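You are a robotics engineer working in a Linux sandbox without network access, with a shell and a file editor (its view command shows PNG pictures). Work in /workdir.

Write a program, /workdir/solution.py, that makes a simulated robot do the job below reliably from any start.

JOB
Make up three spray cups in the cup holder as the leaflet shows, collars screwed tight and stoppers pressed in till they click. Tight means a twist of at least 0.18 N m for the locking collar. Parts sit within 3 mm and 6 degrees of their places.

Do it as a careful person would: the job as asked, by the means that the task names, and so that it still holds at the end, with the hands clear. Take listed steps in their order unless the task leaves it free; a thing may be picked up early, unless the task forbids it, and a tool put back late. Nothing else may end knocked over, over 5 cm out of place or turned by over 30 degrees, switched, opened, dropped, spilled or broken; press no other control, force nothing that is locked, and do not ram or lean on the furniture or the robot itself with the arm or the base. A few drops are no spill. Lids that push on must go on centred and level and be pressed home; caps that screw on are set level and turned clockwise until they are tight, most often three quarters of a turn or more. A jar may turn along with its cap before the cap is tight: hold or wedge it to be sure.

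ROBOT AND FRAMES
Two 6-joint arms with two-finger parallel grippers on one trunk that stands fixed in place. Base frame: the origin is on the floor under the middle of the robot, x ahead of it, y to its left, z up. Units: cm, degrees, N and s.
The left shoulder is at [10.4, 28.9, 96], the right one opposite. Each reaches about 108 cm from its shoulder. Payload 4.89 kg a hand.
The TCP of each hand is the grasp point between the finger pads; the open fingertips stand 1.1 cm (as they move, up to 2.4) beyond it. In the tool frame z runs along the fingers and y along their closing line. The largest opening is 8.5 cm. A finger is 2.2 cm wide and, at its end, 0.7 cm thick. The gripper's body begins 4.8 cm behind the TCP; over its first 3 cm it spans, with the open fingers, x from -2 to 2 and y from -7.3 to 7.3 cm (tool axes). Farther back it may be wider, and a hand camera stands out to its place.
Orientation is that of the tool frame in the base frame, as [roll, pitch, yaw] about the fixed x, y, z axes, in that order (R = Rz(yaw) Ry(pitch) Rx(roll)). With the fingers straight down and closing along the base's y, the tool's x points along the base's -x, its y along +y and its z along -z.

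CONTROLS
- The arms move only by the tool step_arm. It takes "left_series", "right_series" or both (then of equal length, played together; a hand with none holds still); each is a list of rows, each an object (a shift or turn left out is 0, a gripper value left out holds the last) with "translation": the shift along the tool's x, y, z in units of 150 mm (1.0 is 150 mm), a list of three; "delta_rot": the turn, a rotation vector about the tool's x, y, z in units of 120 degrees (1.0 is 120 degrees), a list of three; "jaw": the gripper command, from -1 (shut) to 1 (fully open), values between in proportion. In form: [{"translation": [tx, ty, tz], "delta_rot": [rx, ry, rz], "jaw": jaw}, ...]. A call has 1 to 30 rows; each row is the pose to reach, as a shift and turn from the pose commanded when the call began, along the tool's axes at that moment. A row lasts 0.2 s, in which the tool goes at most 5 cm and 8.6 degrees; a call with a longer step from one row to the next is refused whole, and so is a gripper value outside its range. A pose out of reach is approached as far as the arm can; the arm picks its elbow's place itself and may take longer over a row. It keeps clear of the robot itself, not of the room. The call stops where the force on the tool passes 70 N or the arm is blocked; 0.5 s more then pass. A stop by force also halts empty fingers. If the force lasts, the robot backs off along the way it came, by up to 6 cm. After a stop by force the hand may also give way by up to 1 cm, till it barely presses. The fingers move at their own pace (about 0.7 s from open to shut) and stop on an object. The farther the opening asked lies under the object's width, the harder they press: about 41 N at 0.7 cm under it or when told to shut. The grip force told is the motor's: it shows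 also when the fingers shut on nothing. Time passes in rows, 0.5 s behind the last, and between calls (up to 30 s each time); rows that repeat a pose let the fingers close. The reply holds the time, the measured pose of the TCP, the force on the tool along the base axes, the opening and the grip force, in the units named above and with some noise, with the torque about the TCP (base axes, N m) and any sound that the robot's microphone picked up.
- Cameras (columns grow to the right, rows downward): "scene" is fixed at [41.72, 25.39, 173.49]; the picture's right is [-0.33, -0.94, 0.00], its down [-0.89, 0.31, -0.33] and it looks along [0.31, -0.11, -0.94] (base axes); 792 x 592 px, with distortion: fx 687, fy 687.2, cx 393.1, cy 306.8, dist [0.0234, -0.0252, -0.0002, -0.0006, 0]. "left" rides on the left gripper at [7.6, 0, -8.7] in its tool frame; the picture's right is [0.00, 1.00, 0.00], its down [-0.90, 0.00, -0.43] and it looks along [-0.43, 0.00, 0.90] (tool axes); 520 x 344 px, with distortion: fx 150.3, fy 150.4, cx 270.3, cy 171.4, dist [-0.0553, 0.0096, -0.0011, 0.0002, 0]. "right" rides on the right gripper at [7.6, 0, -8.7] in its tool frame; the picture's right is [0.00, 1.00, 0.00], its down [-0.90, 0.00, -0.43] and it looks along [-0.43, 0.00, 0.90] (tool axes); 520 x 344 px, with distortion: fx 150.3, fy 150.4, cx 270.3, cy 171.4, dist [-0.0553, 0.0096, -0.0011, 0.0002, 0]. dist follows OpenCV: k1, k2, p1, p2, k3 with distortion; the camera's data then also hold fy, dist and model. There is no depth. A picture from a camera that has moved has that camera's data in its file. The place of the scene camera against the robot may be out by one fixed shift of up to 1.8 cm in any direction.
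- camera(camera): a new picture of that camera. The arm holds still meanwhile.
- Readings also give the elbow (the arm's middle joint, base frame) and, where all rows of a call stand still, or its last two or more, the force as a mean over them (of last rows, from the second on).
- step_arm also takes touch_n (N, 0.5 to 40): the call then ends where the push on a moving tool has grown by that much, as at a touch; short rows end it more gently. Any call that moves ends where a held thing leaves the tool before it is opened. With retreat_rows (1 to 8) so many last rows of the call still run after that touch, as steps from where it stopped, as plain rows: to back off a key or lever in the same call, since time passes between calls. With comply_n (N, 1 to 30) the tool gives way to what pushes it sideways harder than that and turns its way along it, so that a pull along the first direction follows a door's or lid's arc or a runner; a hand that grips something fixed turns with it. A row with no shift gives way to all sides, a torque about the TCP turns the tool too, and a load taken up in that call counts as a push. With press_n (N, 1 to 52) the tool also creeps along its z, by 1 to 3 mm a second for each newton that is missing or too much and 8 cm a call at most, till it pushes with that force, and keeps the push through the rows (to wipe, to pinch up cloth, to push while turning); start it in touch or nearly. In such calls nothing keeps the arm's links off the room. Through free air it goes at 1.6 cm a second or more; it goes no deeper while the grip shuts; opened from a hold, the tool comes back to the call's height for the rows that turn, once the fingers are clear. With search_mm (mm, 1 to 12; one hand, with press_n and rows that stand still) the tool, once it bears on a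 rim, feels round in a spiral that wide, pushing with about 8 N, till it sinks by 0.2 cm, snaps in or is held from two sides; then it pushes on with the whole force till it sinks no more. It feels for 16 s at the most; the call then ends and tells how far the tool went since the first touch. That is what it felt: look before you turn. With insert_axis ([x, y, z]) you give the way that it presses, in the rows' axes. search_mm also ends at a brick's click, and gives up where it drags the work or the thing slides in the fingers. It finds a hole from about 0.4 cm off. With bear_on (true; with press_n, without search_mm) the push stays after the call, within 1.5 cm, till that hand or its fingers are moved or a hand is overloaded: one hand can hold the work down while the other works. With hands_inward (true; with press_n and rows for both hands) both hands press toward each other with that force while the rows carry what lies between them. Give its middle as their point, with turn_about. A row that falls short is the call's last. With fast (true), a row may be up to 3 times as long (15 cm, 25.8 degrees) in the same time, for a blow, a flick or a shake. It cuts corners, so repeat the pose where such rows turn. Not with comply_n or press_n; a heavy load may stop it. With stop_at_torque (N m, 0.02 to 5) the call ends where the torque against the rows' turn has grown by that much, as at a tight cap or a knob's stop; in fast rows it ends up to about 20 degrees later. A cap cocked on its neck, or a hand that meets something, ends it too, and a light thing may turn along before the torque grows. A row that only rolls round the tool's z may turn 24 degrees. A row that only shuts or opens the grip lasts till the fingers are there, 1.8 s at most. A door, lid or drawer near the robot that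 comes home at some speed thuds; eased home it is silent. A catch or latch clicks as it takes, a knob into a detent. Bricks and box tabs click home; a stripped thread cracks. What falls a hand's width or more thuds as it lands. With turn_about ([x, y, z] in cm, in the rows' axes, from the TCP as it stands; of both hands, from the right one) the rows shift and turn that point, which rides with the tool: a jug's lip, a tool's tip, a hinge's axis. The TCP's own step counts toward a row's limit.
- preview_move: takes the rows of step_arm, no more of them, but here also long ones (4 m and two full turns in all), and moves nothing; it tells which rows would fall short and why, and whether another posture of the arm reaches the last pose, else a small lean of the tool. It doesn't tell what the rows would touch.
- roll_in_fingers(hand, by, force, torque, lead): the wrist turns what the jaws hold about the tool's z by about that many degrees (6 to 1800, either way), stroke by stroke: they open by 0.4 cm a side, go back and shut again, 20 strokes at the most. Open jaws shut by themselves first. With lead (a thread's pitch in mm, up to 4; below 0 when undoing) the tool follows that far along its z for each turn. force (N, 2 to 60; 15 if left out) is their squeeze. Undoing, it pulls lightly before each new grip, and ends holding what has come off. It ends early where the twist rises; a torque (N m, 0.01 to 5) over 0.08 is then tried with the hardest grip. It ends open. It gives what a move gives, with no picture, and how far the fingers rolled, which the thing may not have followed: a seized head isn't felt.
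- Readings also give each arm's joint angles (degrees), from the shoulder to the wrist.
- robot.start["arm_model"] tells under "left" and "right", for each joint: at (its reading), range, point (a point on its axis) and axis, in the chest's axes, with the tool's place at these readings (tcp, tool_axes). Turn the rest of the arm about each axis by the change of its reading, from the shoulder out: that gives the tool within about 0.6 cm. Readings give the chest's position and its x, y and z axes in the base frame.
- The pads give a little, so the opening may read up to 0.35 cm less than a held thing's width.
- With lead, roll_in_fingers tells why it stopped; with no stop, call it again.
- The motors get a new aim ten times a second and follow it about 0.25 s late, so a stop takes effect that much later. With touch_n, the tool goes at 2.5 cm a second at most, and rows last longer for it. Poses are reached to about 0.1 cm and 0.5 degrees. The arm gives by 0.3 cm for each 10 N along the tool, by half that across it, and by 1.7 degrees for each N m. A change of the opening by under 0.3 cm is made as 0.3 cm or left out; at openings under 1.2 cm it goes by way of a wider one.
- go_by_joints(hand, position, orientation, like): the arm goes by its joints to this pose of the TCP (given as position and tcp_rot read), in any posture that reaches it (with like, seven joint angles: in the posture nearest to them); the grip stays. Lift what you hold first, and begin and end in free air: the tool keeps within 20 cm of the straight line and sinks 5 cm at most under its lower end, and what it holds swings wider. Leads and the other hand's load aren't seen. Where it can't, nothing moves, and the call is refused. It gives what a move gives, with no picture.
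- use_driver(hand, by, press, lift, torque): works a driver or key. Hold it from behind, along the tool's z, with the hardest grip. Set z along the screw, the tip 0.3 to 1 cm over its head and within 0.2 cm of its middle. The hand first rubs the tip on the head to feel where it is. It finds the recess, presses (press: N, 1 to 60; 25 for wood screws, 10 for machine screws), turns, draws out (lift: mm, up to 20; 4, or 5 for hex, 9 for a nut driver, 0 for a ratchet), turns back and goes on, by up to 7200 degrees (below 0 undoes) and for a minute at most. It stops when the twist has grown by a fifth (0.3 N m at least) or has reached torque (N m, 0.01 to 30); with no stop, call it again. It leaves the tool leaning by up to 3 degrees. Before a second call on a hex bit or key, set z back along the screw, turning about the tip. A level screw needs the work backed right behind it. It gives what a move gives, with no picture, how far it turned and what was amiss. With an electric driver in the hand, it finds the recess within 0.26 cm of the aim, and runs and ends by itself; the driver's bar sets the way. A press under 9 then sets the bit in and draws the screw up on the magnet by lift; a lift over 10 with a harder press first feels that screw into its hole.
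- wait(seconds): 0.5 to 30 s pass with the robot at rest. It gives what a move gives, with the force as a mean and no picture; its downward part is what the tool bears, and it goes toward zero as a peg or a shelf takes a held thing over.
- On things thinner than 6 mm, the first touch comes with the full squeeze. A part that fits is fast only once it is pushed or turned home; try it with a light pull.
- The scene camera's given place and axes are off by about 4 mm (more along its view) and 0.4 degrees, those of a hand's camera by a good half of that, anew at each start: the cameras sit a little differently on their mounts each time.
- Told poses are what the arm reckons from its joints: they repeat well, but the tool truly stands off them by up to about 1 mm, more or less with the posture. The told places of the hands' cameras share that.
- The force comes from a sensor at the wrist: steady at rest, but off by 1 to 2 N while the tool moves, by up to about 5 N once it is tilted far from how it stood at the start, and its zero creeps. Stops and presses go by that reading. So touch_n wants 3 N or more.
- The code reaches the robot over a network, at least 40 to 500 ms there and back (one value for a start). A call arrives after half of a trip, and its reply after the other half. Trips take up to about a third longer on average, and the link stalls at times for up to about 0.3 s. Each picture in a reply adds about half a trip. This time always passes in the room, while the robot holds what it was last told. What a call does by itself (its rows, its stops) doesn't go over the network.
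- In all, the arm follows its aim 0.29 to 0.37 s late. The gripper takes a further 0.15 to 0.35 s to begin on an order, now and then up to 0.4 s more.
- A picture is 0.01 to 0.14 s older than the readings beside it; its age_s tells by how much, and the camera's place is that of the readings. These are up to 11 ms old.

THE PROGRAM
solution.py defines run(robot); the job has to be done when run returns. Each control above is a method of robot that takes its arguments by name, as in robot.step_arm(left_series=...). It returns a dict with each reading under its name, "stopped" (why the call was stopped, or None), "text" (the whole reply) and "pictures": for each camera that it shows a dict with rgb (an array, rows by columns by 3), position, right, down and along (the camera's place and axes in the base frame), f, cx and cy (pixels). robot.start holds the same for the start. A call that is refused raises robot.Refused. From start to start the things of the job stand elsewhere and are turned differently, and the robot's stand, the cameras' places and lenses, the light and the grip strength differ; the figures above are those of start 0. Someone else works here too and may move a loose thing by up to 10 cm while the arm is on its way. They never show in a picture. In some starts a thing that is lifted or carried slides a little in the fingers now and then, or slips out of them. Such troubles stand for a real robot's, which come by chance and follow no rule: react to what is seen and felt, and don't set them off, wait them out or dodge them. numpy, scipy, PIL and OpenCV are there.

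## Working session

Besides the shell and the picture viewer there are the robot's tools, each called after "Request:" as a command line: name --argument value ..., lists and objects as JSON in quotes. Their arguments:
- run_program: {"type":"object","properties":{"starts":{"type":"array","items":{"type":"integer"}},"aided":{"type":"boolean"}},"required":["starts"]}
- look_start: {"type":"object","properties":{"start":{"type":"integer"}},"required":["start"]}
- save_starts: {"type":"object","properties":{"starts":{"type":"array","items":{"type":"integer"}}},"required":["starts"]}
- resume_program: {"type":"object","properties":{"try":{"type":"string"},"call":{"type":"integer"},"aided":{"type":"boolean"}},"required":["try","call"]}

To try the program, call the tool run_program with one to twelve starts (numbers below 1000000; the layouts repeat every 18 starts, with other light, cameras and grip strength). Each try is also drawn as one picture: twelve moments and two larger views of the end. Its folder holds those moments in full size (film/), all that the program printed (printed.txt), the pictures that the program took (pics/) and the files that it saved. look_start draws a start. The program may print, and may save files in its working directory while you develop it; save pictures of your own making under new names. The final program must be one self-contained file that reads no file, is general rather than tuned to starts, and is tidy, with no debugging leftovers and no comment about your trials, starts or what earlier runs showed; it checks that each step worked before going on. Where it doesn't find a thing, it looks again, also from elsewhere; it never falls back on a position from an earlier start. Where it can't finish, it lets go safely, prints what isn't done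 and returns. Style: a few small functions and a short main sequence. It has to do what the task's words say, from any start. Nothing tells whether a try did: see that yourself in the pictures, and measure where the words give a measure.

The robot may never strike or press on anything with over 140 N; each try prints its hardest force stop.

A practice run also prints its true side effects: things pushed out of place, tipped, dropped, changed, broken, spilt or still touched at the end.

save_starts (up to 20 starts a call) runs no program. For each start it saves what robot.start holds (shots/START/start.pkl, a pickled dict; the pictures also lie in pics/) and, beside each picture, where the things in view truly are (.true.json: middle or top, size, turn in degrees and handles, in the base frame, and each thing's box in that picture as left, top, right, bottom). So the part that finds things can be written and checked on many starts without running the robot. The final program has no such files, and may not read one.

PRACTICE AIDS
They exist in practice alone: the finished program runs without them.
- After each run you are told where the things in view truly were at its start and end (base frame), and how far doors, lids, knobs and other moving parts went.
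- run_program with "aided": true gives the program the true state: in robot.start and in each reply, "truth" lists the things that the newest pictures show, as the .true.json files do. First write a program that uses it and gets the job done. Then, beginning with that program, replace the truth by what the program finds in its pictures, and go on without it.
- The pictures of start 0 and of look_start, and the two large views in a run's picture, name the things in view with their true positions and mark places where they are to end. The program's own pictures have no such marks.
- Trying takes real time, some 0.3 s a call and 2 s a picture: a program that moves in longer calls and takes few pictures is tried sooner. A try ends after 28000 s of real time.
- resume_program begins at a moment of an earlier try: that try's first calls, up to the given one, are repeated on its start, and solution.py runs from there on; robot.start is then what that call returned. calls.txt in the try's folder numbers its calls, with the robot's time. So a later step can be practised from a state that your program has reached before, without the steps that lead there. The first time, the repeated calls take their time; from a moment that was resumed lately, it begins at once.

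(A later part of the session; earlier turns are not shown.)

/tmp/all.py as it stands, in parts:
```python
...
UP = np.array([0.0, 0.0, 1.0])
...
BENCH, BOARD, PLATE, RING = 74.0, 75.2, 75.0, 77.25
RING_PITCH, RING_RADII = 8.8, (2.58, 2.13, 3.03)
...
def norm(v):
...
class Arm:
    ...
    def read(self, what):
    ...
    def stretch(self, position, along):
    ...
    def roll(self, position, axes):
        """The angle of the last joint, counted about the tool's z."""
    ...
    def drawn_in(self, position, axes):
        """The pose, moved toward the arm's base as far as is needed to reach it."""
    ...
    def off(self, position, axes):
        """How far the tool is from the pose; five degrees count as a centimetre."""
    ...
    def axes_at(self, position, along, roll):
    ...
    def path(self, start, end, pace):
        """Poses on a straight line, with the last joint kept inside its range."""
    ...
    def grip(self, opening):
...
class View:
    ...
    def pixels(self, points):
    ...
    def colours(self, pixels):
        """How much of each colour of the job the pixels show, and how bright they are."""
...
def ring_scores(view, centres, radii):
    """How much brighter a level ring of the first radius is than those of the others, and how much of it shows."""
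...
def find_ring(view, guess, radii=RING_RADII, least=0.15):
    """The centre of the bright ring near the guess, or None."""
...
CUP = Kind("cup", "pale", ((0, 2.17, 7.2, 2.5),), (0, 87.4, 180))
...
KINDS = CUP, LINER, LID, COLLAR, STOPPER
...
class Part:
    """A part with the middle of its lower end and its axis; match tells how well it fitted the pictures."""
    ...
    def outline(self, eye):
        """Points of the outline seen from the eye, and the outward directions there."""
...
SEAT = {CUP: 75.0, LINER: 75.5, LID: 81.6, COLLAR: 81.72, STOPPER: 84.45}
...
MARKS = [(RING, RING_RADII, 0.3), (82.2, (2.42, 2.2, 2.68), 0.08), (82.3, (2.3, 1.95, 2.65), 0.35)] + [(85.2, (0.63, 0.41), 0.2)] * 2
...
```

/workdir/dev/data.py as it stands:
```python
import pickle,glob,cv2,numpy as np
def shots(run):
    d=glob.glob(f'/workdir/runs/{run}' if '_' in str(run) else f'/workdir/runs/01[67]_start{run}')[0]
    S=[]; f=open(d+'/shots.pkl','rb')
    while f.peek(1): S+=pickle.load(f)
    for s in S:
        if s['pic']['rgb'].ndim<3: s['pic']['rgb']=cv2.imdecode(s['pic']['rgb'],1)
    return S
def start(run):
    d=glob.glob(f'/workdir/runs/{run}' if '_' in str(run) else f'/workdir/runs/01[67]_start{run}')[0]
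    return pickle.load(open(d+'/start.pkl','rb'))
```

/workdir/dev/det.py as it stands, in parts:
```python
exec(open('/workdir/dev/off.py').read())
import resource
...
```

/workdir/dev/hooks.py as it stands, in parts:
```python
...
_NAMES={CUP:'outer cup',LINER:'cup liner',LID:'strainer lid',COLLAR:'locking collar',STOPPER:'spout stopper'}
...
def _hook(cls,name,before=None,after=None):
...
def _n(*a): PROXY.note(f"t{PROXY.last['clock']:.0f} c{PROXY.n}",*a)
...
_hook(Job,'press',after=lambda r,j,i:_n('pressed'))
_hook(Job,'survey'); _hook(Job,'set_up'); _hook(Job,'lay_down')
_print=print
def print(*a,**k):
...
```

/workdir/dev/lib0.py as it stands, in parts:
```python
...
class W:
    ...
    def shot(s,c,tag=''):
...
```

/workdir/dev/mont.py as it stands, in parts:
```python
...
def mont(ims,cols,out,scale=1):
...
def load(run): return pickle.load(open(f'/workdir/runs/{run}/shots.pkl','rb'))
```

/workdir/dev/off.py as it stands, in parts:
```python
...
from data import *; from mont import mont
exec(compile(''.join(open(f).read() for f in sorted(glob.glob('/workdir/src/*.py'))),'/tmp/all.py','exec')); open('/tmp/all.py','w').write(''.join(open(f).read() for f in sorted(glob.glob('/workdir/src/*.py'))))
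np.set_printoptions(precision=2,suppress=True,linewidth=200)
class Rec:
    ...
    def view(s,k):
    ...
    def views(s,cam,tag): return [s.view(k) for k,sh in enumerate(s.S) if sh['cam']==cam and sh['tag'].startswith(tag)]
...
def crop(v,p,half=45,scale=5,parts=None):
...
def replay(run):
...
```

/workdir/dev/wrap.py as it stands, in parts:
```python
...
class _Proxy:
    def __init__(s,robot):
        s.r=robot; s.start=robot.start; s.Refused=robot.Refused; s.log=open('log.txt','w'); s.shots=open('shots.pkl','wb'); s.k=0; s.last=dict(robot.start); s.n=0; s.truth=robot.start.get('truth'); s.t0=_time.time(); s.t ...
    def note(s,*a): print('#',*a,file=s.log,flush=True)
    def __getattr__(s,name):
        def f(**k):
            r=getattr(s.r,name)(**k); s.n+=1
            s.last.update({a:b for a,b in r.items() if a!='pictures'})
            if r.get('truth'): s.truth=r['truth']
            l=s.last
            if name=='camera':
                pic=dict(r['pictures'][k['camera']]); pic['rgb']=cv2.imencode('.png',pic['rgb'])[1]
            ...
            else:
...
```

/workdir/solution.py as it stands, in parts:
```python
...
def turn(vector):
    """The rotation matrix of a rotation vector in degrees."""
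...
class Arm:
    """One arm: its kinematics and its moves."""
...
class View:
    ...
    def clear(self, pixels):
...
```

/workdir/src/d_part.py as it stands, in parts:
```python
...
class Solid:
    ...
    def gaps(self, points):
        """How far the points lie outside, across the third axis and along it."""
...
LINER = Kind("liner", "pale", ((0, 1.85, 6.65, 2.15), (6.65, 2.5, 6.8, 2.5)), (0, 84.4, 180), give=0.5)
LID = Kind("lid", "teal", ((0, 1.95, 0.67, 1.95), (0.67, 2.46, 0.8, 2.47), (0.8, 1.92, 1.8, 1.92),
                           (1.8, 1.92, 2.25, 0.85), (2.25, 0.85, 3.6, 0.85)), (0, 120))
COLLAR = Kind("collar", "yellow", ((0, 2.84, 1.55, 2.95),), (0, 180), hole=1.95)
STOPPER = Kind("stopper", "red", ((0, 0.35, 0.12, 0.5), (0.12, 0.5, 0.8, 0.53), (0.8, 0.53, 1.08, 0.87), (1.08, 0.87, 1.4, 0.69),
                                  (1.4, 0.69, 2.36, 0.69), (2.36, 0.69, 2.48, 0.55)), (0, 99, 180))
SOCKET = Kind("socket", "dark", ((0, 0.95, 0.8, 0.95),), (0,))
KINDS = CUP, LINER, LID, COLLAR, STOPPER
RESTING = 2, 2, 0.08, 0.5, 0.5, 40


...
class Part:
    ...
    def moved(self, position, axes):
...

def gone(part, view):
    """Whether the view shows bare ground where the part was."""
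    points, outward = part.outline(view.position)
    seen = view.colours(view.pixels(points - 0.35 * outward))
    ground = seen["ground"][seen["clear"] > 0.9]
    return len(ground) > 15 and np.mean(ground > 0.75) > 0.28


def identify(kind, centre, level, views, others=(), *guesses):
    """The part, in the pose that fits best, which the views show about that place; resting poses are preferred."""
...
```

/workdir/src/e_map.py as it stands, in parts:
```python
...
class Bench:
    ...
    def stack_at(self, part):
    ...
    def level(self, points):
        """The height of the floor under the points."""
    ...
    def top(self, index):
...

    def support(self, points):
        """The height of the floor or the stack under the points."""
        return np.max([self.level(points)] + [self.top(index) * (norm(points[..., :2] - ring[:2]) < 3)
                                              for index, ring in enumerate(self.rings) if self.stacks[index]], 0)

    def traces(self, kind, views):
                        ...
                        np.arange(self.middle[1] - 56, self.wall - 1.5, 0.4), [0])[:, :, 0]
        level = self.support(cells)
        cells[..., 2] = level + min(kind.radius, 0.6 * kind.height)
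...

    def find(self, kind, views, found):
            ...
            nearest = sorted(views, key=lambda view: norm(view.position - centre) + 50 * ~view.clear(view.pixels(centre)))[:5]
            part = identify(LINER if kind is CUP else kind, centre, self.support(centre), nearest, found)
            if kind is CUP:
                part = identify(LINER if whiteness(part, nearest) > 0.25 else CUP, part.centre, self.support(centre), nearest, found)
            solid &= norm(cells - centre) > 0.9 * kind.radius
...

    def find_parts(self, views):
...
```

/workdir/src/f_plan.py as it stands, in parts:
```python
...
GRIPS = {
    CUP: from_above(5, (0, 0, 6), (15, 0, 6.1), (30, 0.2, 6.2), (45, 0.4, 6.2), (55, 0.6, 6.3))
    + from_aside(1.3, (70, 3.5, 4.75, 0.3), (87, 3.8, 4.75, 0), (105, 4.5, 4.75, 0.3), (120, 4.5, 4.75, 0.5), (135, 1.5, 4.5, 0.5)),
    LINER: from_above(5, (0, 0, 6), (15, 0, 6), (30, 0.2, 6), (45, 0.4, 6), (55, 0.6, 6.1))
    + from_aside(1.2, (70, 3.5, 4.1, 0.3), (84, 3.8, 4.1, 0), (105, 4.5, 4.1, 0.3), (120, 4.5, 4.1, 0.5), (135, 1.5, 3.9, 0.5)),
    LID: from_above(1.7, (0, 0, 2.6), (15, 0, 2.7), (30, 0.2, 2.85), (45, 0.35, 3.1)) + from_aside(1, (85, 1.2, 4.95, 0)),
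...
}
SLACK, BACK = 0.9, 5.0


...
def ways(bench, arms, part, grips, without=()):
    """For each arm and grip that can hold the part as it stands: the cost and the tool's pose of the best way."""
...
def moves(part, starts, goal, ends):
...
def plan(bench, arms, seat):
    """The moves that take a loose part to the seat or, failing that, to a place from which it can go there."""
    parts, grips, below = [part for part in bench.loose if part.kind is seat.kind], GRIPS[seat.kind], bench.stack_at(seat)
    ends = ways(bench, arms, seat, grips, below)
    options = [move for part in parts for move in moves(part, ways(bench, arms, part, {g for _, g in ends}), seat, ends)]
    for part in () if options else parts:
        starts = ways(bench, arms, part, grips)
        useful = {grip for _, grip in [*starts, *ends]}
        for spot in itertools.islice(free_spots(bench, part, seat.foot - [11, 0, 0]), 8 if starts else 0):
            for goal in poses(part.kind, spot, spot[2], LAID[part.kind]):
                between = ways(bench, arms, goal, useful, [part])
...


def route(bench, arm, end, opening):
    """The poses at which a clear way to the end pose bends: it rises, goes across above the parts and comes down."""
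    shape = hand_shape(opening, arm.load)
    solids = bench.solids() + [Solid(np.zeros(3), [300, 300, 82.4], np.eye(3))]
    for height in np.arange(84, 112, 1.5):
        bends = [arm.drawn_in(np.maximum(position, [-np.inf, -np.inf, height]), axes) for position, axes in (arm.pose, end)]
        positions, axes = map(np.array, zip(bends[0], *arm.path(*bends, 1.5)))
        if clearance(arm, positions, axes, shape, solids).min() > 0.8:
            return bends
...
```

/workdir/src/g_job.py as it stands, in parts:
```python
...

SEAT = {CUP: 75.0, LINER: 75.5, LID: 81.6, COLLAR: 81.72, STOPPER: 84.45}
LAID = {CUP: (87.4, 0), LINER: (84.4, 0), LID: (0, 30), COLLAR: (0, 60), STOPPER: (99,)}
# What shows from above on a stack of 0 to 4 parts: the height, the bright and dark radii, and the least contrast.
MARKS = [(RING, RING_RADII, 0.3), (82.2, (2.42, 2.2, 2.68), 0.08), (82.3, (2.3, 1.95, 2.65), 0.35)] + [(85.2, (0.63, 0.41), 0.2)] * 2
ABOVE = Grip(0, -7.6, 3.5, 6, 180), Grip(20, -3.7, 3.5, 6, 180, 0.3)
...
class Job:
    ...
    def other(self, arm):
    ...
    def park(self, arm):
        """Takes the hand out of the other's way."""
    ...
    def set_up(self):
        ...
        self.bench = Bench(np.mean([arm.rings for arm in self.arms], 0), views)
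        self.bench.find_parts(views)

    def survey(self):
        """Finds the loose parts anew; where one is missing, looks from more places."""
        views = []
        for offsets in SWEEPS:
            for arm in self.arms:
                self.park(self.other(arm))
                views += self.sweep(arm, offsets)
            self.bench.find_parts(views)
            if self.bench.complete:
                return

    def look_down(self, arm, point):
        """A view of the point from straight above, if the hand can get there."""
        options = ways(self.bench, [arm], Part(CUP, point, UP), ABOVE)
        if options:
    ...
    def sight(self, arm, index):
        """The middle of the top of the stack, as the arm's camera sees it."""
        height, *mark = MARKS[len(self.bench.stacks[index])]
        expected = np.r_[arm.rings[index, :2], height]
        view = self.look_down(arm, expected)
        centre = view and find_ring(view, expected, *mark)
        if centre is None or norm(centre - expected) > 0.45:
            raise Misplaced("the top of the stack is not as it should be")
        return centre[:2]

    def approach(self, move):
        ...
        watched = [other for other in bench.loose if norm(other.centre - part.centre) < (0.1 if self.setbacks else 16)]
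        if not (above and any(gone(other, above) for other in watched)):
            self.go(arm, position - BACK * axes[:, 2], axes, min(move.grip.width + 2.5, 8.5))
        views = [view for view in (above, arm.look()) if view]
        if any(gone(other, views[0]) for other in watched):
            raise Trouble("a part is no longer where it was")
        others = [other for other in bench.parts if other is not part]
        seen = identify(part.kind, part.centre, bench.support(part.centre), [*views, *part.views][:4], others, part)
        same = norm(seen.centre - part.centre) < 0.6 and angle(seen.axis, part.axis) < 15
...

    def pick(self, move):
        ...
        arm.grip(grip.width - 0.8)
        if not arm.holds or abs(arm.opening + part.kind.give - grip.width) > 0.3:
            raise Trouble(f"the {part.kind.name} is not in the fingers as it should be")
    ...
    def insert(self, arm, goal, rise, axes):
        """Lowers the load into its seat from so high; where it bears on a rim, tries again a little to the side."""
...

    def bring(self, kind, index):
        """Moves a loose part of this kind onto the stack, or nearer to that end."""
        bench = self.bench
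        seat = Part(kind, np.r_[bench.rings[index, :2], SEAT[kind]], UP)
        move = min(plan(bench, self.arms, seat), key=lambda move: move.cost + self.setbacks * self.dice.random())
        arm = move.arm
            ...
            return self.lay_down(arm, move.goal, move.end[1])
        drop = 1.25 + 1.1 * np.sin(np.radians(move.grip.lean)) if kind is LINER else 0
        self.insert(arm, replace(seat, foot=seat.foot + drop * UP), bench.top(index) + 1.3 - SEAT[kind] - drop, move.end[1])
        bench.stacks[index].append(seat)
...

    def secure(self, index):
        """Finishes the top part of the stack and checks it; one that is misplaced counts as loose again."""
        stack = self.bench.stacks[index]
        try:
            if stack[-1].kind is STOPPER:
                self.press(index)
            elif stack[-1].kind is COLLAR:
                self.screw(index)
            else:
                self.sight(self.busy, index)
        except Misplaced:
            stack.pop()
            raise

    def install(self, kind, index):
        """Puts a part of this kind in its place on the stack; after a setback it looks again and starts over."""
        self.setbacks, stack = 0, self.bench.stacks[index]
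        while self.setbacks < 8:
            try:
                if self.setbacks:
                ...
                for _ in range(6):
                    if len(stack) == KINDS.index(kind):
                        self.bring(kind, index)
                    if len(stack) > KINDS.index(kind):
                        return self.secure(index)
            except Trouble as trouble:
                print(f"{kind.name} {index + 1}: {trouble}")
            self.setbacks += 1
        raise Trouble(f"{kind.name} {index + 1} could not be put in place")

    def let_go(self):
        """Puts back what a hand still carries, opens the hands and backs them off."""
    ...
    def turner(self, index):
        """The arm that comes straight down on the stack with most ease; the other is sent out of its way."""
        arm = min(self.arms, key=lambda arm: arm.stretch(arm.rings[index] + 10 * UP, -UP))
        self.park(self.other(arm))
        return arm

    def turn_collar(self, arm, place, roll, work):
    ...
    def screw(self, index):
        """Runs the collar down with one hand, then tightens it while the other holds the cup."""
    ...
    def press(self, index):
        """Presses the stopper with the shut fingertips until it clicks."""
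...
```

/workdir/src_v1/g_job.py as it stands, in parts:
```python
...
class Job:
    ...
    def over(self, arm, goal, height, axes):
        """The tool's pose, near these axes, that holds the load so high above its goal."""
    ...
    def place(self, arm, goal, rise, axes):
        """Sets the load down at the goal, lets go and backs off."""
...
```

```bash
cd /workdir && cat > /tmp/v.py <<'E'
exec(open('/workdir/dev/off.py').read())
ims=[]
for run in ('020_start61','020_start60','020_start65'):
    r=replay(run)
    ks=[k for k,sh in enumerate(r.S) if sh['tag']=='survey'][:8]
    print(run,ks,[r.S[k]['n'] for k in ks])
    for k in (ks[0],ks[3],ks[4],ks[7]):
        v=r.view(k); c=r.arms[v.shot['cam']].rings[1]
        ims.append(crop(v,Part(CUP,c-2*UP,UP),half=60,scale=3,parts=[]))
mont(ims,4)
E
python /tmp/v.py; cat dev/mont.py
```

```text
020_start61 [24, 25, 26, 27, 28, 29, 30, 31] [85, 87, 89, 91, 94, 96, 98, 100]
020_start60 [24, 25, 26, 27, 28, 29, 30, 31] [84, 86, 88, 90, 93, 95, 97, 99]
020_start65 [46, 47, 48, 49, 50, 51, 52, 53] [197, 199, 201, 203, 207, 209, 211, 213]
import sys,pickle,cv2,numpy as np
def mont(ims,cols,out,scale=1):
    ims=[cv2.resize(i,None,fx=scale,fy=scale,interpolation=cv2.INTER_CUBIC) if scale!=1 else i for i in ims]
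    h=max(i.shape[0] for i in ims); w=max(i.shape[1] for i in ims)
    rows=-(-len(ims)//cols)
    M=np.zeros((rows*h,cols*w,3),np.uint8)
    for k,i in enumerate(ims): M[k//cols*h:k//cols*h+i.shape[0],k%cols*w:k%cols*w+i.shape[1]]=i
    cv2.imwrite(out,M[...,::-1])
def load(run): return pickle.load(open(f'/workdir/runs/{run}/shots.pkl','rb'))Traceback (most recent call last):
  File "/tmp/v.py", line 10, in <module>
    mont(ims,4)
    ~~~~^^^^^^^
TypeError: mont() missing 1 required positional argument: 'out'
```

```bash
cd /workdir && sed -i "s#mont(ims,4)#mont(ims,4,'pics/a.png')#" /tmp/v.py && python /tmp/v.py
```

```text
020_start61 [24, 25, 26, 27, 28, 29, 30, 31] [85, 87, 89, 91, 94, 96, 98, 100]
020_start60 [24, 25, 26, 27, 28, 29, 30, 31] [84, 86, 88, 90, 93, 95, 97, 99]
020_start65 [46, 47, 48, 49, 50, 51, 52, 53] [197, 199, 201, 203, 207, 209, 211, 213]
```

View /workdir/pics/a.png

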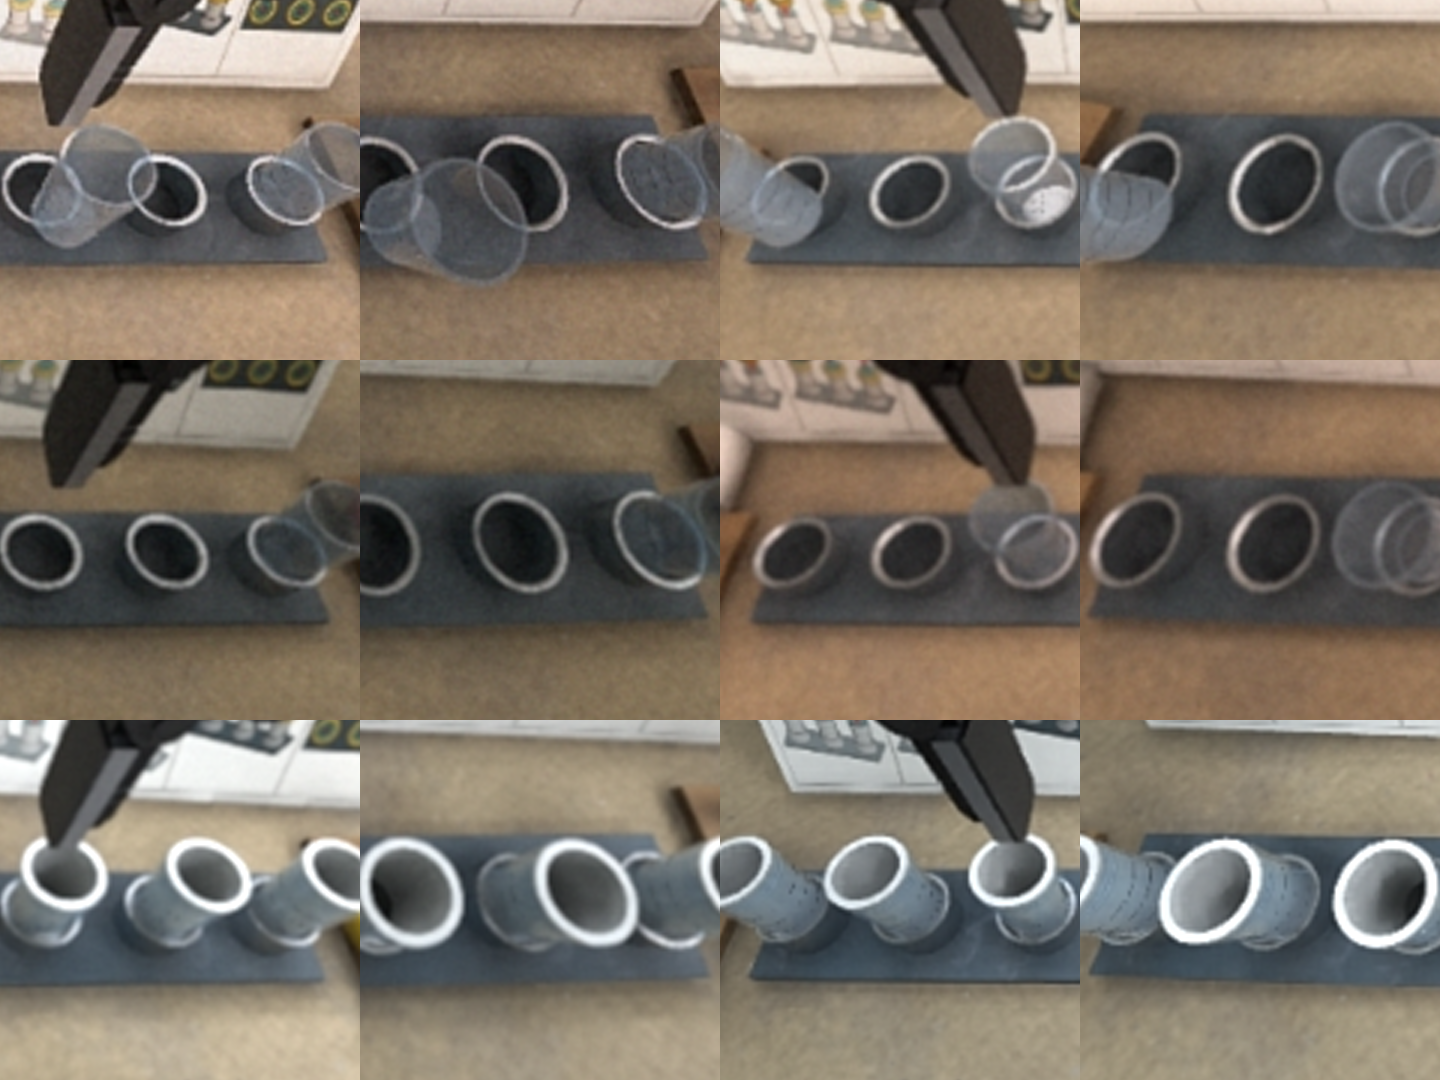

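```bash
cd /workdir && cat > dev/marks.py <<'E'
exec(open('/workdir/dev/off.py').read())
import re
out={}
for run in sys.argv[1:]:
    r=replay(run); L=open(f'/workdir/runs/{run}/log.txt').read()
    for m in re.finditer(r'# t\d+ c(\d+) sight (\w+) (\d) (\d)',L):
        c,cam,i,lv=int(m[1]),m[2],int(m[3]),int(m[4])
        if lv>2: continue
        k=[k for k,sh in enumerate(r.S) if sh['n']==c][0]; v=r.view(k)
        for h in (lv,lv+1):
            height,radii,least=MARKS[h]; e=np.r_[r.arms[cam].rings[i,:2],height]
            p=find_ring(v,e,radii,-9)
            s=ring_scores(v,p[None],radii)[0][0] if p is not None else -9
            out.setdefault((lv,h),[]).append((round(float(s),2),round(float(norm(p-e)),2) if p is not None else 9))
for k,v in sorted(out.items()):
    v=np.array(v); ok=v[v[:,1]<.45]
    print(k,len(v),'score',np.percentile(v[:,0],[0,10,50,90,100]),'dist',np.percentile(v[:,1],[0,50,100]),'near',len(ok),ok[:,0].max(initial=-9))
E
python dev/marks.py $(cd runs; ls -d 020*)
```

```text
(0, 0) 41 score [0.3  0.85 0.95 1.04 1.08] dist [0.01 0.04 0.11] near 41 1.08
(0, 1) 41 score [0.12 0.12 0.14 0.17 0.35] dist [0.05 0.86 0.99] near 1 0.35
(1, 1) 67 score [0.15 0.18 0.26 0.33 0.49] dist [0.01 0.07 0.13] near 67 0.49
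(1, 2) 67 score [0.08 0.15 0.2  0.28 0.42] dist [0.01 0.09 0.17] near 67 0.42
(2, 2) 64 score [0.56 0.66 0.76 0.84 0.9 ] dist [0.01 0.09 0.24] near 64 0.9
(2, 3) 64 score [0.23 0.3  0.39 0.48 0.57] dist [0.16 0.41 0.55] near 44 0.57
```

```bash
cd /workdir && cat > dev/marks.py <<'E'
exec(open('/workdir/dev/off.py').read())
import re
out={}; col={}
def shows(part,view,colour):
    points, outward = part.outline(view.position)
    seen = view.colours(view.pixels(points - 0.35 * outward))
    shares = seen[colour][seen["clear"] > 0.9]
    return np.mean(shares > 0.75) if len(shares)>15 else np.nan
for run in sys.argv[1:]:
    r=replay(run); L=open(f'/workdir/runs/{run}/log.txt').read()
    for m in re.finditer(r'# t\d+ c(\d+) sight (\w+) (\d) (\d)',L):
        c,cam,i,lv=int(m[1]),m[2],int(m[3]),int(m[4])
        k=[k for k,sh in enumerate(r.S) if sh['n']==c][0]; v=r.view(k)
        for h in (lv,lv+1):
            if 0<h<5:
                kind=KINDS[h-1]; col.setdefault((lv,h),[]).append(shows(Part(kind,np.r_[r.arms[cam].rings[i,:2],SEAT[kind]],UP),v,kind.colour))
        if lv not in(1,2): continue
        for radii in (2.3,1.95,2.65),(2.25,1.9,2.65),(2.22,1.95,2.7),(2.2,1.8,2.75),(2.3,2.65),(2.3,1.95):
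            e=np.r_[r.arms[cam].rings[i,:2],82.3]
            p=find_ring(v,e,radii,-9)
            s=ring_scores(v,p[None],radii)[0][0] if p is not None else -9
            out.setdefault((radii,lv),[]).append((round(float(s),2),round(float(norm(p-e)),2) if p is not None else 9))
for k,v in sorted(out.items()):
    v=np.array(v); ok=v[v[:,1]<.45]
    print(k,len(v),'score',np.percentile(v[:,0],[0,10,50,90,100]),'dist',np.percentile(v[:,1],[0,50,100]),'near',len(ok),ok[:,0].max(initial=-9))
for k,v in sorted(col.items()): print(k,len(v),np.percentile(v,[0,10,50,90,100]))
E
python dev/marks.py $(cd runs; ls -d 020*)
```

```text
((2.2, 1.8, 2.75), 1) 67 score [0.08 0.13 0.17 0.24 0.33] dist [0.17 0.26 0.34] near 67 0.33
((2.2, 1.8, 2.75), 2) 64 score [0.66 0.78 0.87 0.92 0.94] dist [0.02 0.1  0.22] near 64 0.94
((2.22, 1.95, 2.7), 1) 67 score [0.07 0.12 0.16 0.26 0.32] dist [0.09 0.22 0.32] near 67 0.32
((2.22, 1.95, 2.7), 2) 64 score [0.58 0.69 0.79 0.85 0.9 ] dist [0.02 0.09 0.24] near 64 0.9
((2.25, 1.9, 2.65), 1) 67 score [0.06 0.11 0.15 0.26 0.33] dist [0.02 0.18 0.29] near 67 0.33
((2.25, 1.9, 2.65), 2) 64 score [0.61 0.71 0.8  0.88 0.93] dist [0.01 0.1  0.23] near 64 0.93
((2.3, 1.95), 1) 67 score [0.03 0.07 0.09 0.15 0.28] dist [0.01 0.18 1.27] near 44 0.28
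((2.3, 1.95), 2) 64 score [0.37 0.41 0.51 0.56 0.62] dist [0.02 0.1  0.25] near 64 0.62
((2.3, 1.95, 2.65), 1) 67 score [0.08 0.15 0.2  0.28 0.42] dist [0.01 0.09 0.17] near 67 0.42
((2.3, 1.95, 2.65), 2) 64 score [0.56 0.66 0.76 0.84 0.9 ] dist [0.01 0.09 0.24] near 64 0.9
((2.3, 2.65), 1) 67 score [0.18 0.26 0.35 0.44 0.58] dist [0.01 0.08 0.13] near 67 0.58
((2.3, 2.65), 2) 64 score [0.75 0.9  1.02 1.14 1.21] dist [0.01 0.1  0.23] near 64 1.21
(0, 1) 41 [0.83 0.86 0.94 1.   1.  ]
(1, 1) 67 [1. 1. 1. 1. 1.]
(1, 2) 67 [1. 1. 1. 1. 1.]
(2, 2) 64 [1. 1. 1. 1. 1.]
(2, 3) 64 [0. 0. 0. 0. 0.]
(3, 3) 61 [0.89 0.94 1.   1.   1.  ]
(3, 4) 61 [0. 0. 0. 0. 0.]
(4, 4) 64 [1. 1. 1. 1. 1.]
```

```bash
cd /workdir && rm -rf src_v2 && cp -r src src_v2 && python - <<'E'
import re
def sub(f,a,b,n=1):
    s=open(f).read(); assert s.count(a)>=1,(f,a); 
    if n: assert s.count(a)==n,(f,a,s.count(a))
    open(f,'w').write(s.replace(a,b))
D,M,P,J='src/d_part.py','src/e_map.py','src/f_plan.py','src/g_job.py'
sub(D,'''def gone(part, view):
    """Whether the view shows bare ground where the part was."""
    points, outward = part.outline(view.position)
    seen = view.colours(view.pixels(points - 0.35 * outward))
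    ground = seen["ground"][seen["clear"] > 0.9]
    return len(ground) > 15 and np.mean(ground > 0.75) > 0.28
''','''def coverage(part, view, colour):
    """The share of the part's edge at which the view shows this colour."""
    points, outward = part.outline(view.position)
    seen = view.colours(view.pixels(points - 0.35 * outward))
    shares = seen[colour][seen["clear"] > 0.9]
    return np.mean(shares > 0.75) if len(shares) > 15 else 0


def gone(parts, view):
    """Whether the view shows bare ground where one of the parts was."""
    return any(coverage(part, view, "ground") > 0.28 for part in parts)
''')
sub(D,'''KINDS = CUP, LINER, LID, COLLAR, STOPPER
''','''KINDS = CUP, LINER, LID, COLLAR, STOPPER
SEAT = {CUP: 75.0, LINER: 75.5, LID: 81.6, COLLAR: 81.72, STOPPER: 84.45}
''')
sub(J,'''SEAT = {CUP: 75.0, LINER: 75.5, LID: 81.6, COLLAR: 81.72, STOPPER: 84.45}
LAID = {CUP: (87.4, 0), LINER: (84.4, 0), LID: (0, 30), COLLAR: (0, 60), STOPPER: (99,)}
''','')
sub(P,'''SLACK, BACK = 0.9, 5.0
''','''LAID = {CUP: (87.4, 0), LINER: (84.4, 0), LID: (0, 30), COLLAR: (0, 60), STOPPER: (99,)}
SLACK, BACK = 0.9, 5.0
''')
sub(M,'''    def support(self, points):
        """The height of the floor or the stack under the points."""
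        return np.max([self.level(points)] + [self.top(index) * (norm(points[..., :2] - ring[:2]) < 3)
                                              for index, ring in enumerate(self.rings) if self.stacks[index]], 0)
''','''    def seat(self, index):
        """The next part of the stack in its place."""
        kind = KINDS[len(self.stacks[index])]
        return Part(kind, np.r_[self.rings[index, :2], SEAT[kind]], UP)

    def support(self, points, kind):
        """The height at which a part of this kind rests at the points, on a floor or on a stack."""
        return np.max([self.level(points)] + [SEAT.get(kind, 0) * (norm(points[..., :2] - ring[:2]) < 3)
                                              for ring, stack in zip(self.rings, self.stacks) if stack], 0)
''')
sub(M,'self.support(cells)','self.support(cells, kind)')
sub(M,'''            part = identify(LINER if kind is CUP else kind, centre, self.support(centre), nearest, found)
''','''            level = self.support(centre, kind)
            part = identify(LINER if kind is CUP else kind, centre, level, nearest, found)
''')
sub(M,'part.centre, self.support(centre), nearest, found)','part.centre, level, nearest, found)')
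sub(P,'''    """The moves that take a loose part to the seat or, failing that, to a place from which it can go there."""
    parts, grips, below = [part for part in bench.loose if part.kind is seat.kind], GRIPS[seat.kind], bench.stack_at(seat)
    ends = ways(bench, arms, seat, grips, below)
    options = [move for part in parts for move in moves(part, ways(bench, arms, part, {g for _, g in ends}), seat, ends)]
    for part in () if options else parts:
''','''    """The moves that take a loose part to the seat or, failing that, to a place from which it can go there.
    A part that lies on the holder is cleared away first."""
    parts, grips = [part for part in bench.loose if part.kind is seat.kind], GRIPS[seat.kind]
    strays = [part for part in parts if bench.plate.gaps(part.centre)[0] < 0]
    ends = ways(bench, arms, seat, grips, bench.stack_at(seat) + strays)
    options = [move for part in parts if not strays
               for move in moves(part, ways(bench, arms, part, {grip for _, grip in ends}), seat, ends)]
    for part in () if options else strays or parts:
''')
sub(P,'''def route(bench, arm, end, opening):
''','''def detour(bench, arm, end):
    """The poses that lead a load along the front of the holder instead of across it."""
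    way = arm.path(arm.pose, end, 1.5)
    places = np.array([arm.load.moved(*pose).centre for pose in way])
    across = np.flatnonzero((bench.plate.gaps(places)[0] < 2) & (norm(places[:, :2] - places[-1, :2]) > 4))
    for i in across[[0, -1]] if len(across) and np.ptp(places[across, 1]) > 3 else ():
        position = way[i][0] + [bench.middle[0] - 7.5 - places[i, 0], 0, 0]
        yield position, arm.axes_at(position, way[i][1][:, 2], arm.roll(*way[i]))


def route(bench, arm, end, opening):
''')
sub(P,'''    for height in np.arange(84, 112, 1.5):
        bends = [arm.drawn_in(np.maximum(position, [-np.inf, -np.inf, height]), axes) for position, axes in (arm.pose, end)]
        positions, axes = map(np.array, zip(bends[0], *arm.path(*bends, 1.5)))
''','''    corners = [arm.pose, *(detour(bench, arm, end) if arm.load else ()), end]
    for height in np.arange(84, 112, 1.5):
        bends = [arm.drawn_in(np.maximum(position, [-np.inf, -np.inf, height]), axes) for position, axes in corners]
        positions, axes = map(np.array, zip(bends[0], *(pose for leg in zip(bends, bends[1:]) for pose in arm.path(*leg, 1.5))))
''')
sub(J,'''MARKS = [(RING, RING_RADII, 0.3), (82.2, (2.42, 2.2, 2.68), 0.08), (82.3, (2.3, 1.95, 2.65), 0.35)] + [(85.2, (0.63, 0.41), 0.2)] * 2''',
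'''MARKS = [(RING, RING_RADII, 0.55), (82.2, (2.42, 2.2, 2.68), 0.08), (82.3, (2.25, 1.9, 2.65), 0.46)] + [(85.2, (0.63, 0.41), 0.2)] * 2''')
sub(J,'''        """Finds the loose parts anew; where one is missing, looks from more places."""''','''        """Finds the loose parts anew; where one is missing, looks into the holder and from more places."""''')
sub(J,'''            self.bench.find_parts(views)
            if self.bench.complete:
                return
''','''            self.bench.find_parts(views)
            for index, stack in enumerate(self.bench.stacks):
                if len(stack) < 2 and not self.bench.complete:
                    self.review(index)
            if self.bench.complete:
                return

    def review(self, index):
        """Takes note of a cup or liner that has fallen into its place."""
        arm, stack = self.turner(index), self.bench.stacks[index]
        stack.append(self.bench.seat(index))
        try:
            self.sight(arm, index)
        except Trouble:
            stack.pop()
''')
sub(J,'''        height, *mark = MARKS[len(self.bench.stacks[index])]
''','''        stack = self.bench.stacks[index]
        height, *mark = MARKS[len(stack)]
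''')
sub(J,'''        if centre is None or norm(centre - expected) > 0.45:
''','''        if centre is None or norm(centre - expected) > 0.45 or (stack and coverage(stack[-1], view, stack[-1].kind.colour) < 0.5):
''')
sub(J,'if not (above and any(gone(other, above) for other in watched)):','if not (above and gone(watched, above)):')
sub(J,'if any(gone(other, views[0]) for other in watched):','if gone(watched, views[0]):')
sub(J,'bench.support(part.centre),','bench.support(part.centre, part.kind),')
sub(J,'abs(arm.opening + part.kind.give - grip.width) > 0.3:','abs(arm.opening + part.kind.give - grip.width) > (0.5 if part.kind is STOPPER else 0.3):')
sub(J,'''    def bring(self, kind, index):
        """Moves a loose part of this kind onto the stack, or nearer to that end."""
        bench = self.bench
        seat = Part(kind, np.r_[bench.rings[index, :2], SEAT[kind]], UP)
''','''    def bring(self, index):
        """Moves a loose part onto the stack, or nearer to that end."""
        bench, seat = self.bench, self.bench.seat(index)
''')
sub(J,'''if kind is LINER else 0
        self.insert(arm, replace(seat, foot=seat.foot + drop * UP), bench.top(index) + 1.3 - SEAT[kind] - drop, move.end[1])''',
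'''if seat.kind is LINER else 0
        goal = replace(seat, foot=seat.foot + drop * UP)
        self.insert(arm, goal, bench.top(index) + 1.3 - goal.foot[2], move.end[1])''')
sub(J,'''        """Finishes the top part of the stack and checks it; one that is misplaced counts as loose again."""
        stack = self.bench.stacks[index]
        try:
            if stack[-1].kind is STOPPER:
                self.press(index)
            elif stack[-1].kind is COLLAR:
                self.screw(index)
            else:
                self.sight(self.busy, index)
        except Misplaced:
            stack.pop()
            raise
''','''        """Finishes the top part of the stack and checks it."""
        kind = self.bench.stacks[index][-1].kind
        if kind is STOPPER:
            self.press(index)
        elif kind is COLLAR:
            self.screw(index)
        else:
            self.sight(self.busy, index)
''')
sub(J,'''        """Puts a part of this kind in its place on the stack; after a setback it looks again and starts over."""''','''        """Builds the stack up to a part of this kind; after a setback it looks again and goes on from what it finds."""''')
sub(J,'''                    if len(stack) == KINDS.index(kind):
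                        self.bring(kind, index)
''','''                    if len(stack) <= KINDS.index(kind):
                        self.bring(index)
''')
sub(J,'''                print(f"{kind.name} {index + 1}: {trouble}")
''','''                print(f"{kind.name} {index + 1}: {trouble}")
                screwed_on = kind is STOPPER and stack[-1].kind is COLLAR
                if isinstance(trouble, Misplaced) and stack and not screwed_on:
                    stack.pop()
''')
sub(J,'''        arm = min(self.arms, key=lambda arm: arm.stretch(arm.rings[index] + 10 * UP, -UP))
        self.park(self.other(arm))
        return arm
''','''        self.busy = min(self.arms, key=lambda arm: arm.stretch(arm.rings[index] + 10 * UP, -UP))
        self.park(self.other(self.busy))
        return self.busy
''')
E
grep -n "busy" src/*.py
```

```text
src/g_job.py:17:        self.bench, self.busy, self.setbacks, self.dice = None, None, 0, np.random.default_rng(0)
src/g_job.py:198:        self.busy = arm
src/g_job.py:208:            self.sight(self.busy, index)
src/g_job.py:244:        self.busy = min(self.arms, key=lambda arm: arm.stretch(arm.rings[index] + 10 * UP, -UP))
src/g_job.py:245:        self.park(self.other(self.busy))
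src/g_job.py:246:        return self.busy
```

```bash
cd /workdir && cat > dev/sub.py <<'E'
def sub(f,a,b,n=1):
    s=open(f).read(); assert s.count(a)>=1,(f,a)
    if n: assert s.count(a)==n,(f,a,s.count(a))
    open(f,'w').write(s.replace(a,b))
A,B,C,D,M,P,J=['/workdir/src/'+n+'.py' for n in('a_base','b_arm','c_view','d_part','e_map','f_plan','g_job')]
E
python - <<'E'
exec(open('/workdir/dev/sub.py').read())
sub(J,'self.bench, self.busy, self.setbacks, self.dice = None, None, 0,','self.bench, self.setbacks, self.dice = None, 0,')
sub(J,'''        self.busy = arm
''','''        if seat.kind in (CUP, LINER, LID):
            self.sight(arm, index)
''')
sub(J,'''        self.busy = min(self.arms, key=lambda arm: arm.stretch(arm.rings[index] + 10 * UP, -UP))
        self.park(self.other(self.busy))
        return self.busy
''','''        arm = min(self.arms, key=lambda arm: arm.stretch(arm.rings[index] + 10 * UP, -UP))
        self.park(self.other(arm))
        return arm
''')
sub(J,'''    def secure(self, index):
        """Finishes the top part of the stack and checks it."""
        kind = self.bench.stacks[index][-1].kind
        if kind is STOPPER:
            self.press(index)
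        elif kind is COLLAR:
            self.screw(index)
        else:
            self.sight(self.busy, index)

''','')
sub(J,'''                    if len(stack) > KINDS.index(kind):
                        return self.secure(index)
''','''                    if len(stack) > KINDS.index(kind):
                        return finish(index)
''')
sub(J,'''        self.setbacks, stack = 0, self.bench.stacks[index]
''','''        self.setbacks, stack = 0, self.bench.stacks[index]
        finish = {COLLAR: self.screw, STOPPER: self.press}.get(kind, lambda index: None)
''')
E
cat > dev/stress.py <<'E'


# ---- dev only: lets a load go now and then, to practise the recovery
STRESS=_STRESS_
_step=Arm.step; _S={'errand':None,'at':None,'rows':0}
_rng=np.random.default_rng()
def _stress_step(arm,rows,**o):
    if arm.load and arm.holds and PROXY.tag!='pick' and arm.errand is not None:
        if _S['errand'] is not arm.errand:
            _S['errand']=arm.errand
            toseat=arm.errand.goal.foot[2]==SEAT[arm.errand.goal.kind]
            _S['at']=_rng.choice([1.0,2.5,4,6,9,-1,-1]) if toseat and _rng.random()<STRESS else None
        if _S['at'] is not None:
            p,ax=arm.pose; goal=arm.errand.goal
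            for k,row in enumerate(rows):
                q=p+ax@np.multiply(row.get('translation',[0,0,0]),15); a2=ax@turn(np.multiply(row.get('delta_rot',[0,0,0]),120))
                d=norm((arm.load.moved(q,a2).foot-goal.foot)[:2])
                if d<_S['at'] or (_S['at']<0 and 'touch_n' in o):
                    k=max(k-1,0)
                    rows=[dict(r,jaw=min((arm.opening+1.2)/4.25-1,1)) if j>=k else r for j,r in enumerate(rows)]
                    _n('DROP',goal.kind.name,_S['at'],'row',k,'of',len(rows)); _S['at']=None
                    r=_step(arm,rows,**o); _step(arm,[{}]*3); return r
    return _step(arm,rows,**o)
Arm.step=_stress_step
E
cat >> dev/hooks.py <<'E'
def _near(j):
    if PROXY.truth:
        m=j.bench.middle
        _n('HOLDER',[(t['name'].split()[-1],np.round(np.subtract(t['centre'],[m[0],m[1],0]),1).tolist(),t['tilt']) for t in PROXY.truth if t['name'] in _NAMES.values() and abs(t['centre'][0]-m[0])<9 and abs(t['centre'][1]-m[1])<15
           and not any(_NAMES[p.kind]==t['name'] and norm(p.centre-t['centre'])<.6 for s in j.bench.stacks for p in s)])
_hook(Job,'review',after=lambda r,j,i:_n('review',i,len(j.bench.stacks[i])))
E
cat > dev/mk.sh <<'E'
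cd /workdir; if [ -n "$1" ]; then (cat src/*.py dev/hooks.py; sed "s/_STRESS_/$1/" dev/stress.py; cat dev/wrap.py) > solution.py; else cat src/*.py dev/hooks.py dev/wrap.py > solution.py; fi
python -c "import ast;ast.parse(open('solution.py').read())"; cat src/*.py | wc -l
E
python - <<'E'
import pickle
f=open('/workdir/runs/020_start61/shots.pkl','rb'); S=[]
while True:
    try: S+=pickle.load(f)
    except EOFError: break
print(S[24]['truth'][:3], len(S[24]['truth']))
E
sed -n '/def install/,/def let_go/p' src/g_job.py
```

```text
[{'name': 'outer cup', 'centre': [69.6, 35.7, 78.8], 'size': [5.0, 5.0, 7.2], 'yaw': 75.0, 'tilt': 0, 'foot_top_z': [75.2, 82.4]}, {'name': 'cup liner', 'centre': [78.7, 43.4, 76.1], 'size': [5.0, 5.0, 6.8], 'yaw': -17.0, 'tilt': 84, 'foot_top_z': [72.3, 79.9]}, {'name': 'strainer lid', 'centre': [62.7, -20.7, 77.0], 'size': [5.0, 5.0, 3.6], 'yaw': -90.0, 'tilt': 0, 'foot_top_z': [75.2, 78.8]}] 16
    def install(self, kind, index):
        """Builds the stack up to a part of this kind; after a setback it looks again and goes on from what it finds."""
        self.setbacks, stack = 0, self.bench.stacks[index]
        finish = {COLLAR: self.screw, STOPPER: self.press}.get(kind, lambda index: None)
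        while self.setbacks < 8:
            try:
                if self.setbacks:
                    self.let_go()
                    self.survey()
                for _ in range(6):
                    if len(stack) <= KINDS.index(kind):
                        self.bring(index)
                    if len(stack) > KINDS.index(kind):
                        return finish(index)
            except Trouble as trouble:
                print(f"{kind.name} {index + 1}: {trouble}")
                screwed_on = kind is STOPPER and stack[-1].kind is COLLAR
                if isinstance(trouble, Misplaced) and stack and not screwed_on:
                    stack.pop()
            self.setbacks += 1
        raise Trouble(f"{kind.name} {index + 1} could not be put in place")

    def let_go(self):
```

```bash
cd /workdir && python - <<'E'
exec(open('/workdir/dev/sub.py').read())
H='/workdir/dev/hooks.py'
s=open(H).read(); i=s.index('def _near(j):'); j=s.index("_hook(Job,'review'")
s=s[:i]+'''def _near(r,j):
    m=j.bench.middle*[1,1,0]
    for t in PROXY.seen.values():
        if t['name'] in _NAMES.values():
            known=[p for p in j.bench.parts if _NAMES.get(p.kind)==t['name'] and norm(p.centre-t['centre'])<.7]
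            at=np.subtract(t['centre'],m)
            if not known: _n('UNSEEN',t['name'],at,t['tilt'])
            elif known[0] in j.bench.loose and abs(at[0])<7 and abs(at[1])<15: _n('STRAY',t['name'],at,_t2(known[0],t),f'{known[0].match:.2f}')
    for p in j.bench.loose:
        if PROXY.seen and not any(_NAMES[p.kind]==t['name'] and norm(p.centre-t['centre'])<.7 for t in PROXY.seen.values()): _n('GHOST',p.kind.name,p.centre-m,f'{p.tilt:.0f} {p.match:.2f}')
def _t2(p,t): return f"err {p.centre-t['centre']} tilt {p.tilt:.0f}/{t['tilt']}"
'''+s[j:]
s=s.replace("_hook(Job,'survey');","_hook(Job,'survey',before=lambda j:PROXY.seen.clear(),after=lambda r,j:_near(r,j));")
open(H,'w').write(s)
sub('/workdir/dev/wrap.py',"if r.get('truth'): s.truth=r['truth']","if r.get('truth'): s.truth=r['truth']; s.seen.update({(t['name'],*np.round(t['centre'])):t for t in r['truth']} if name=='camera' else {})")
sub('/workdir/dev/wrap.py',"s.tag=''","s.tag=''; s.seen={}")
E
sh dev/mk.sh 0.35; python -m pyflakes solution.py 2>/dev/null | head
```

```text
1193
```

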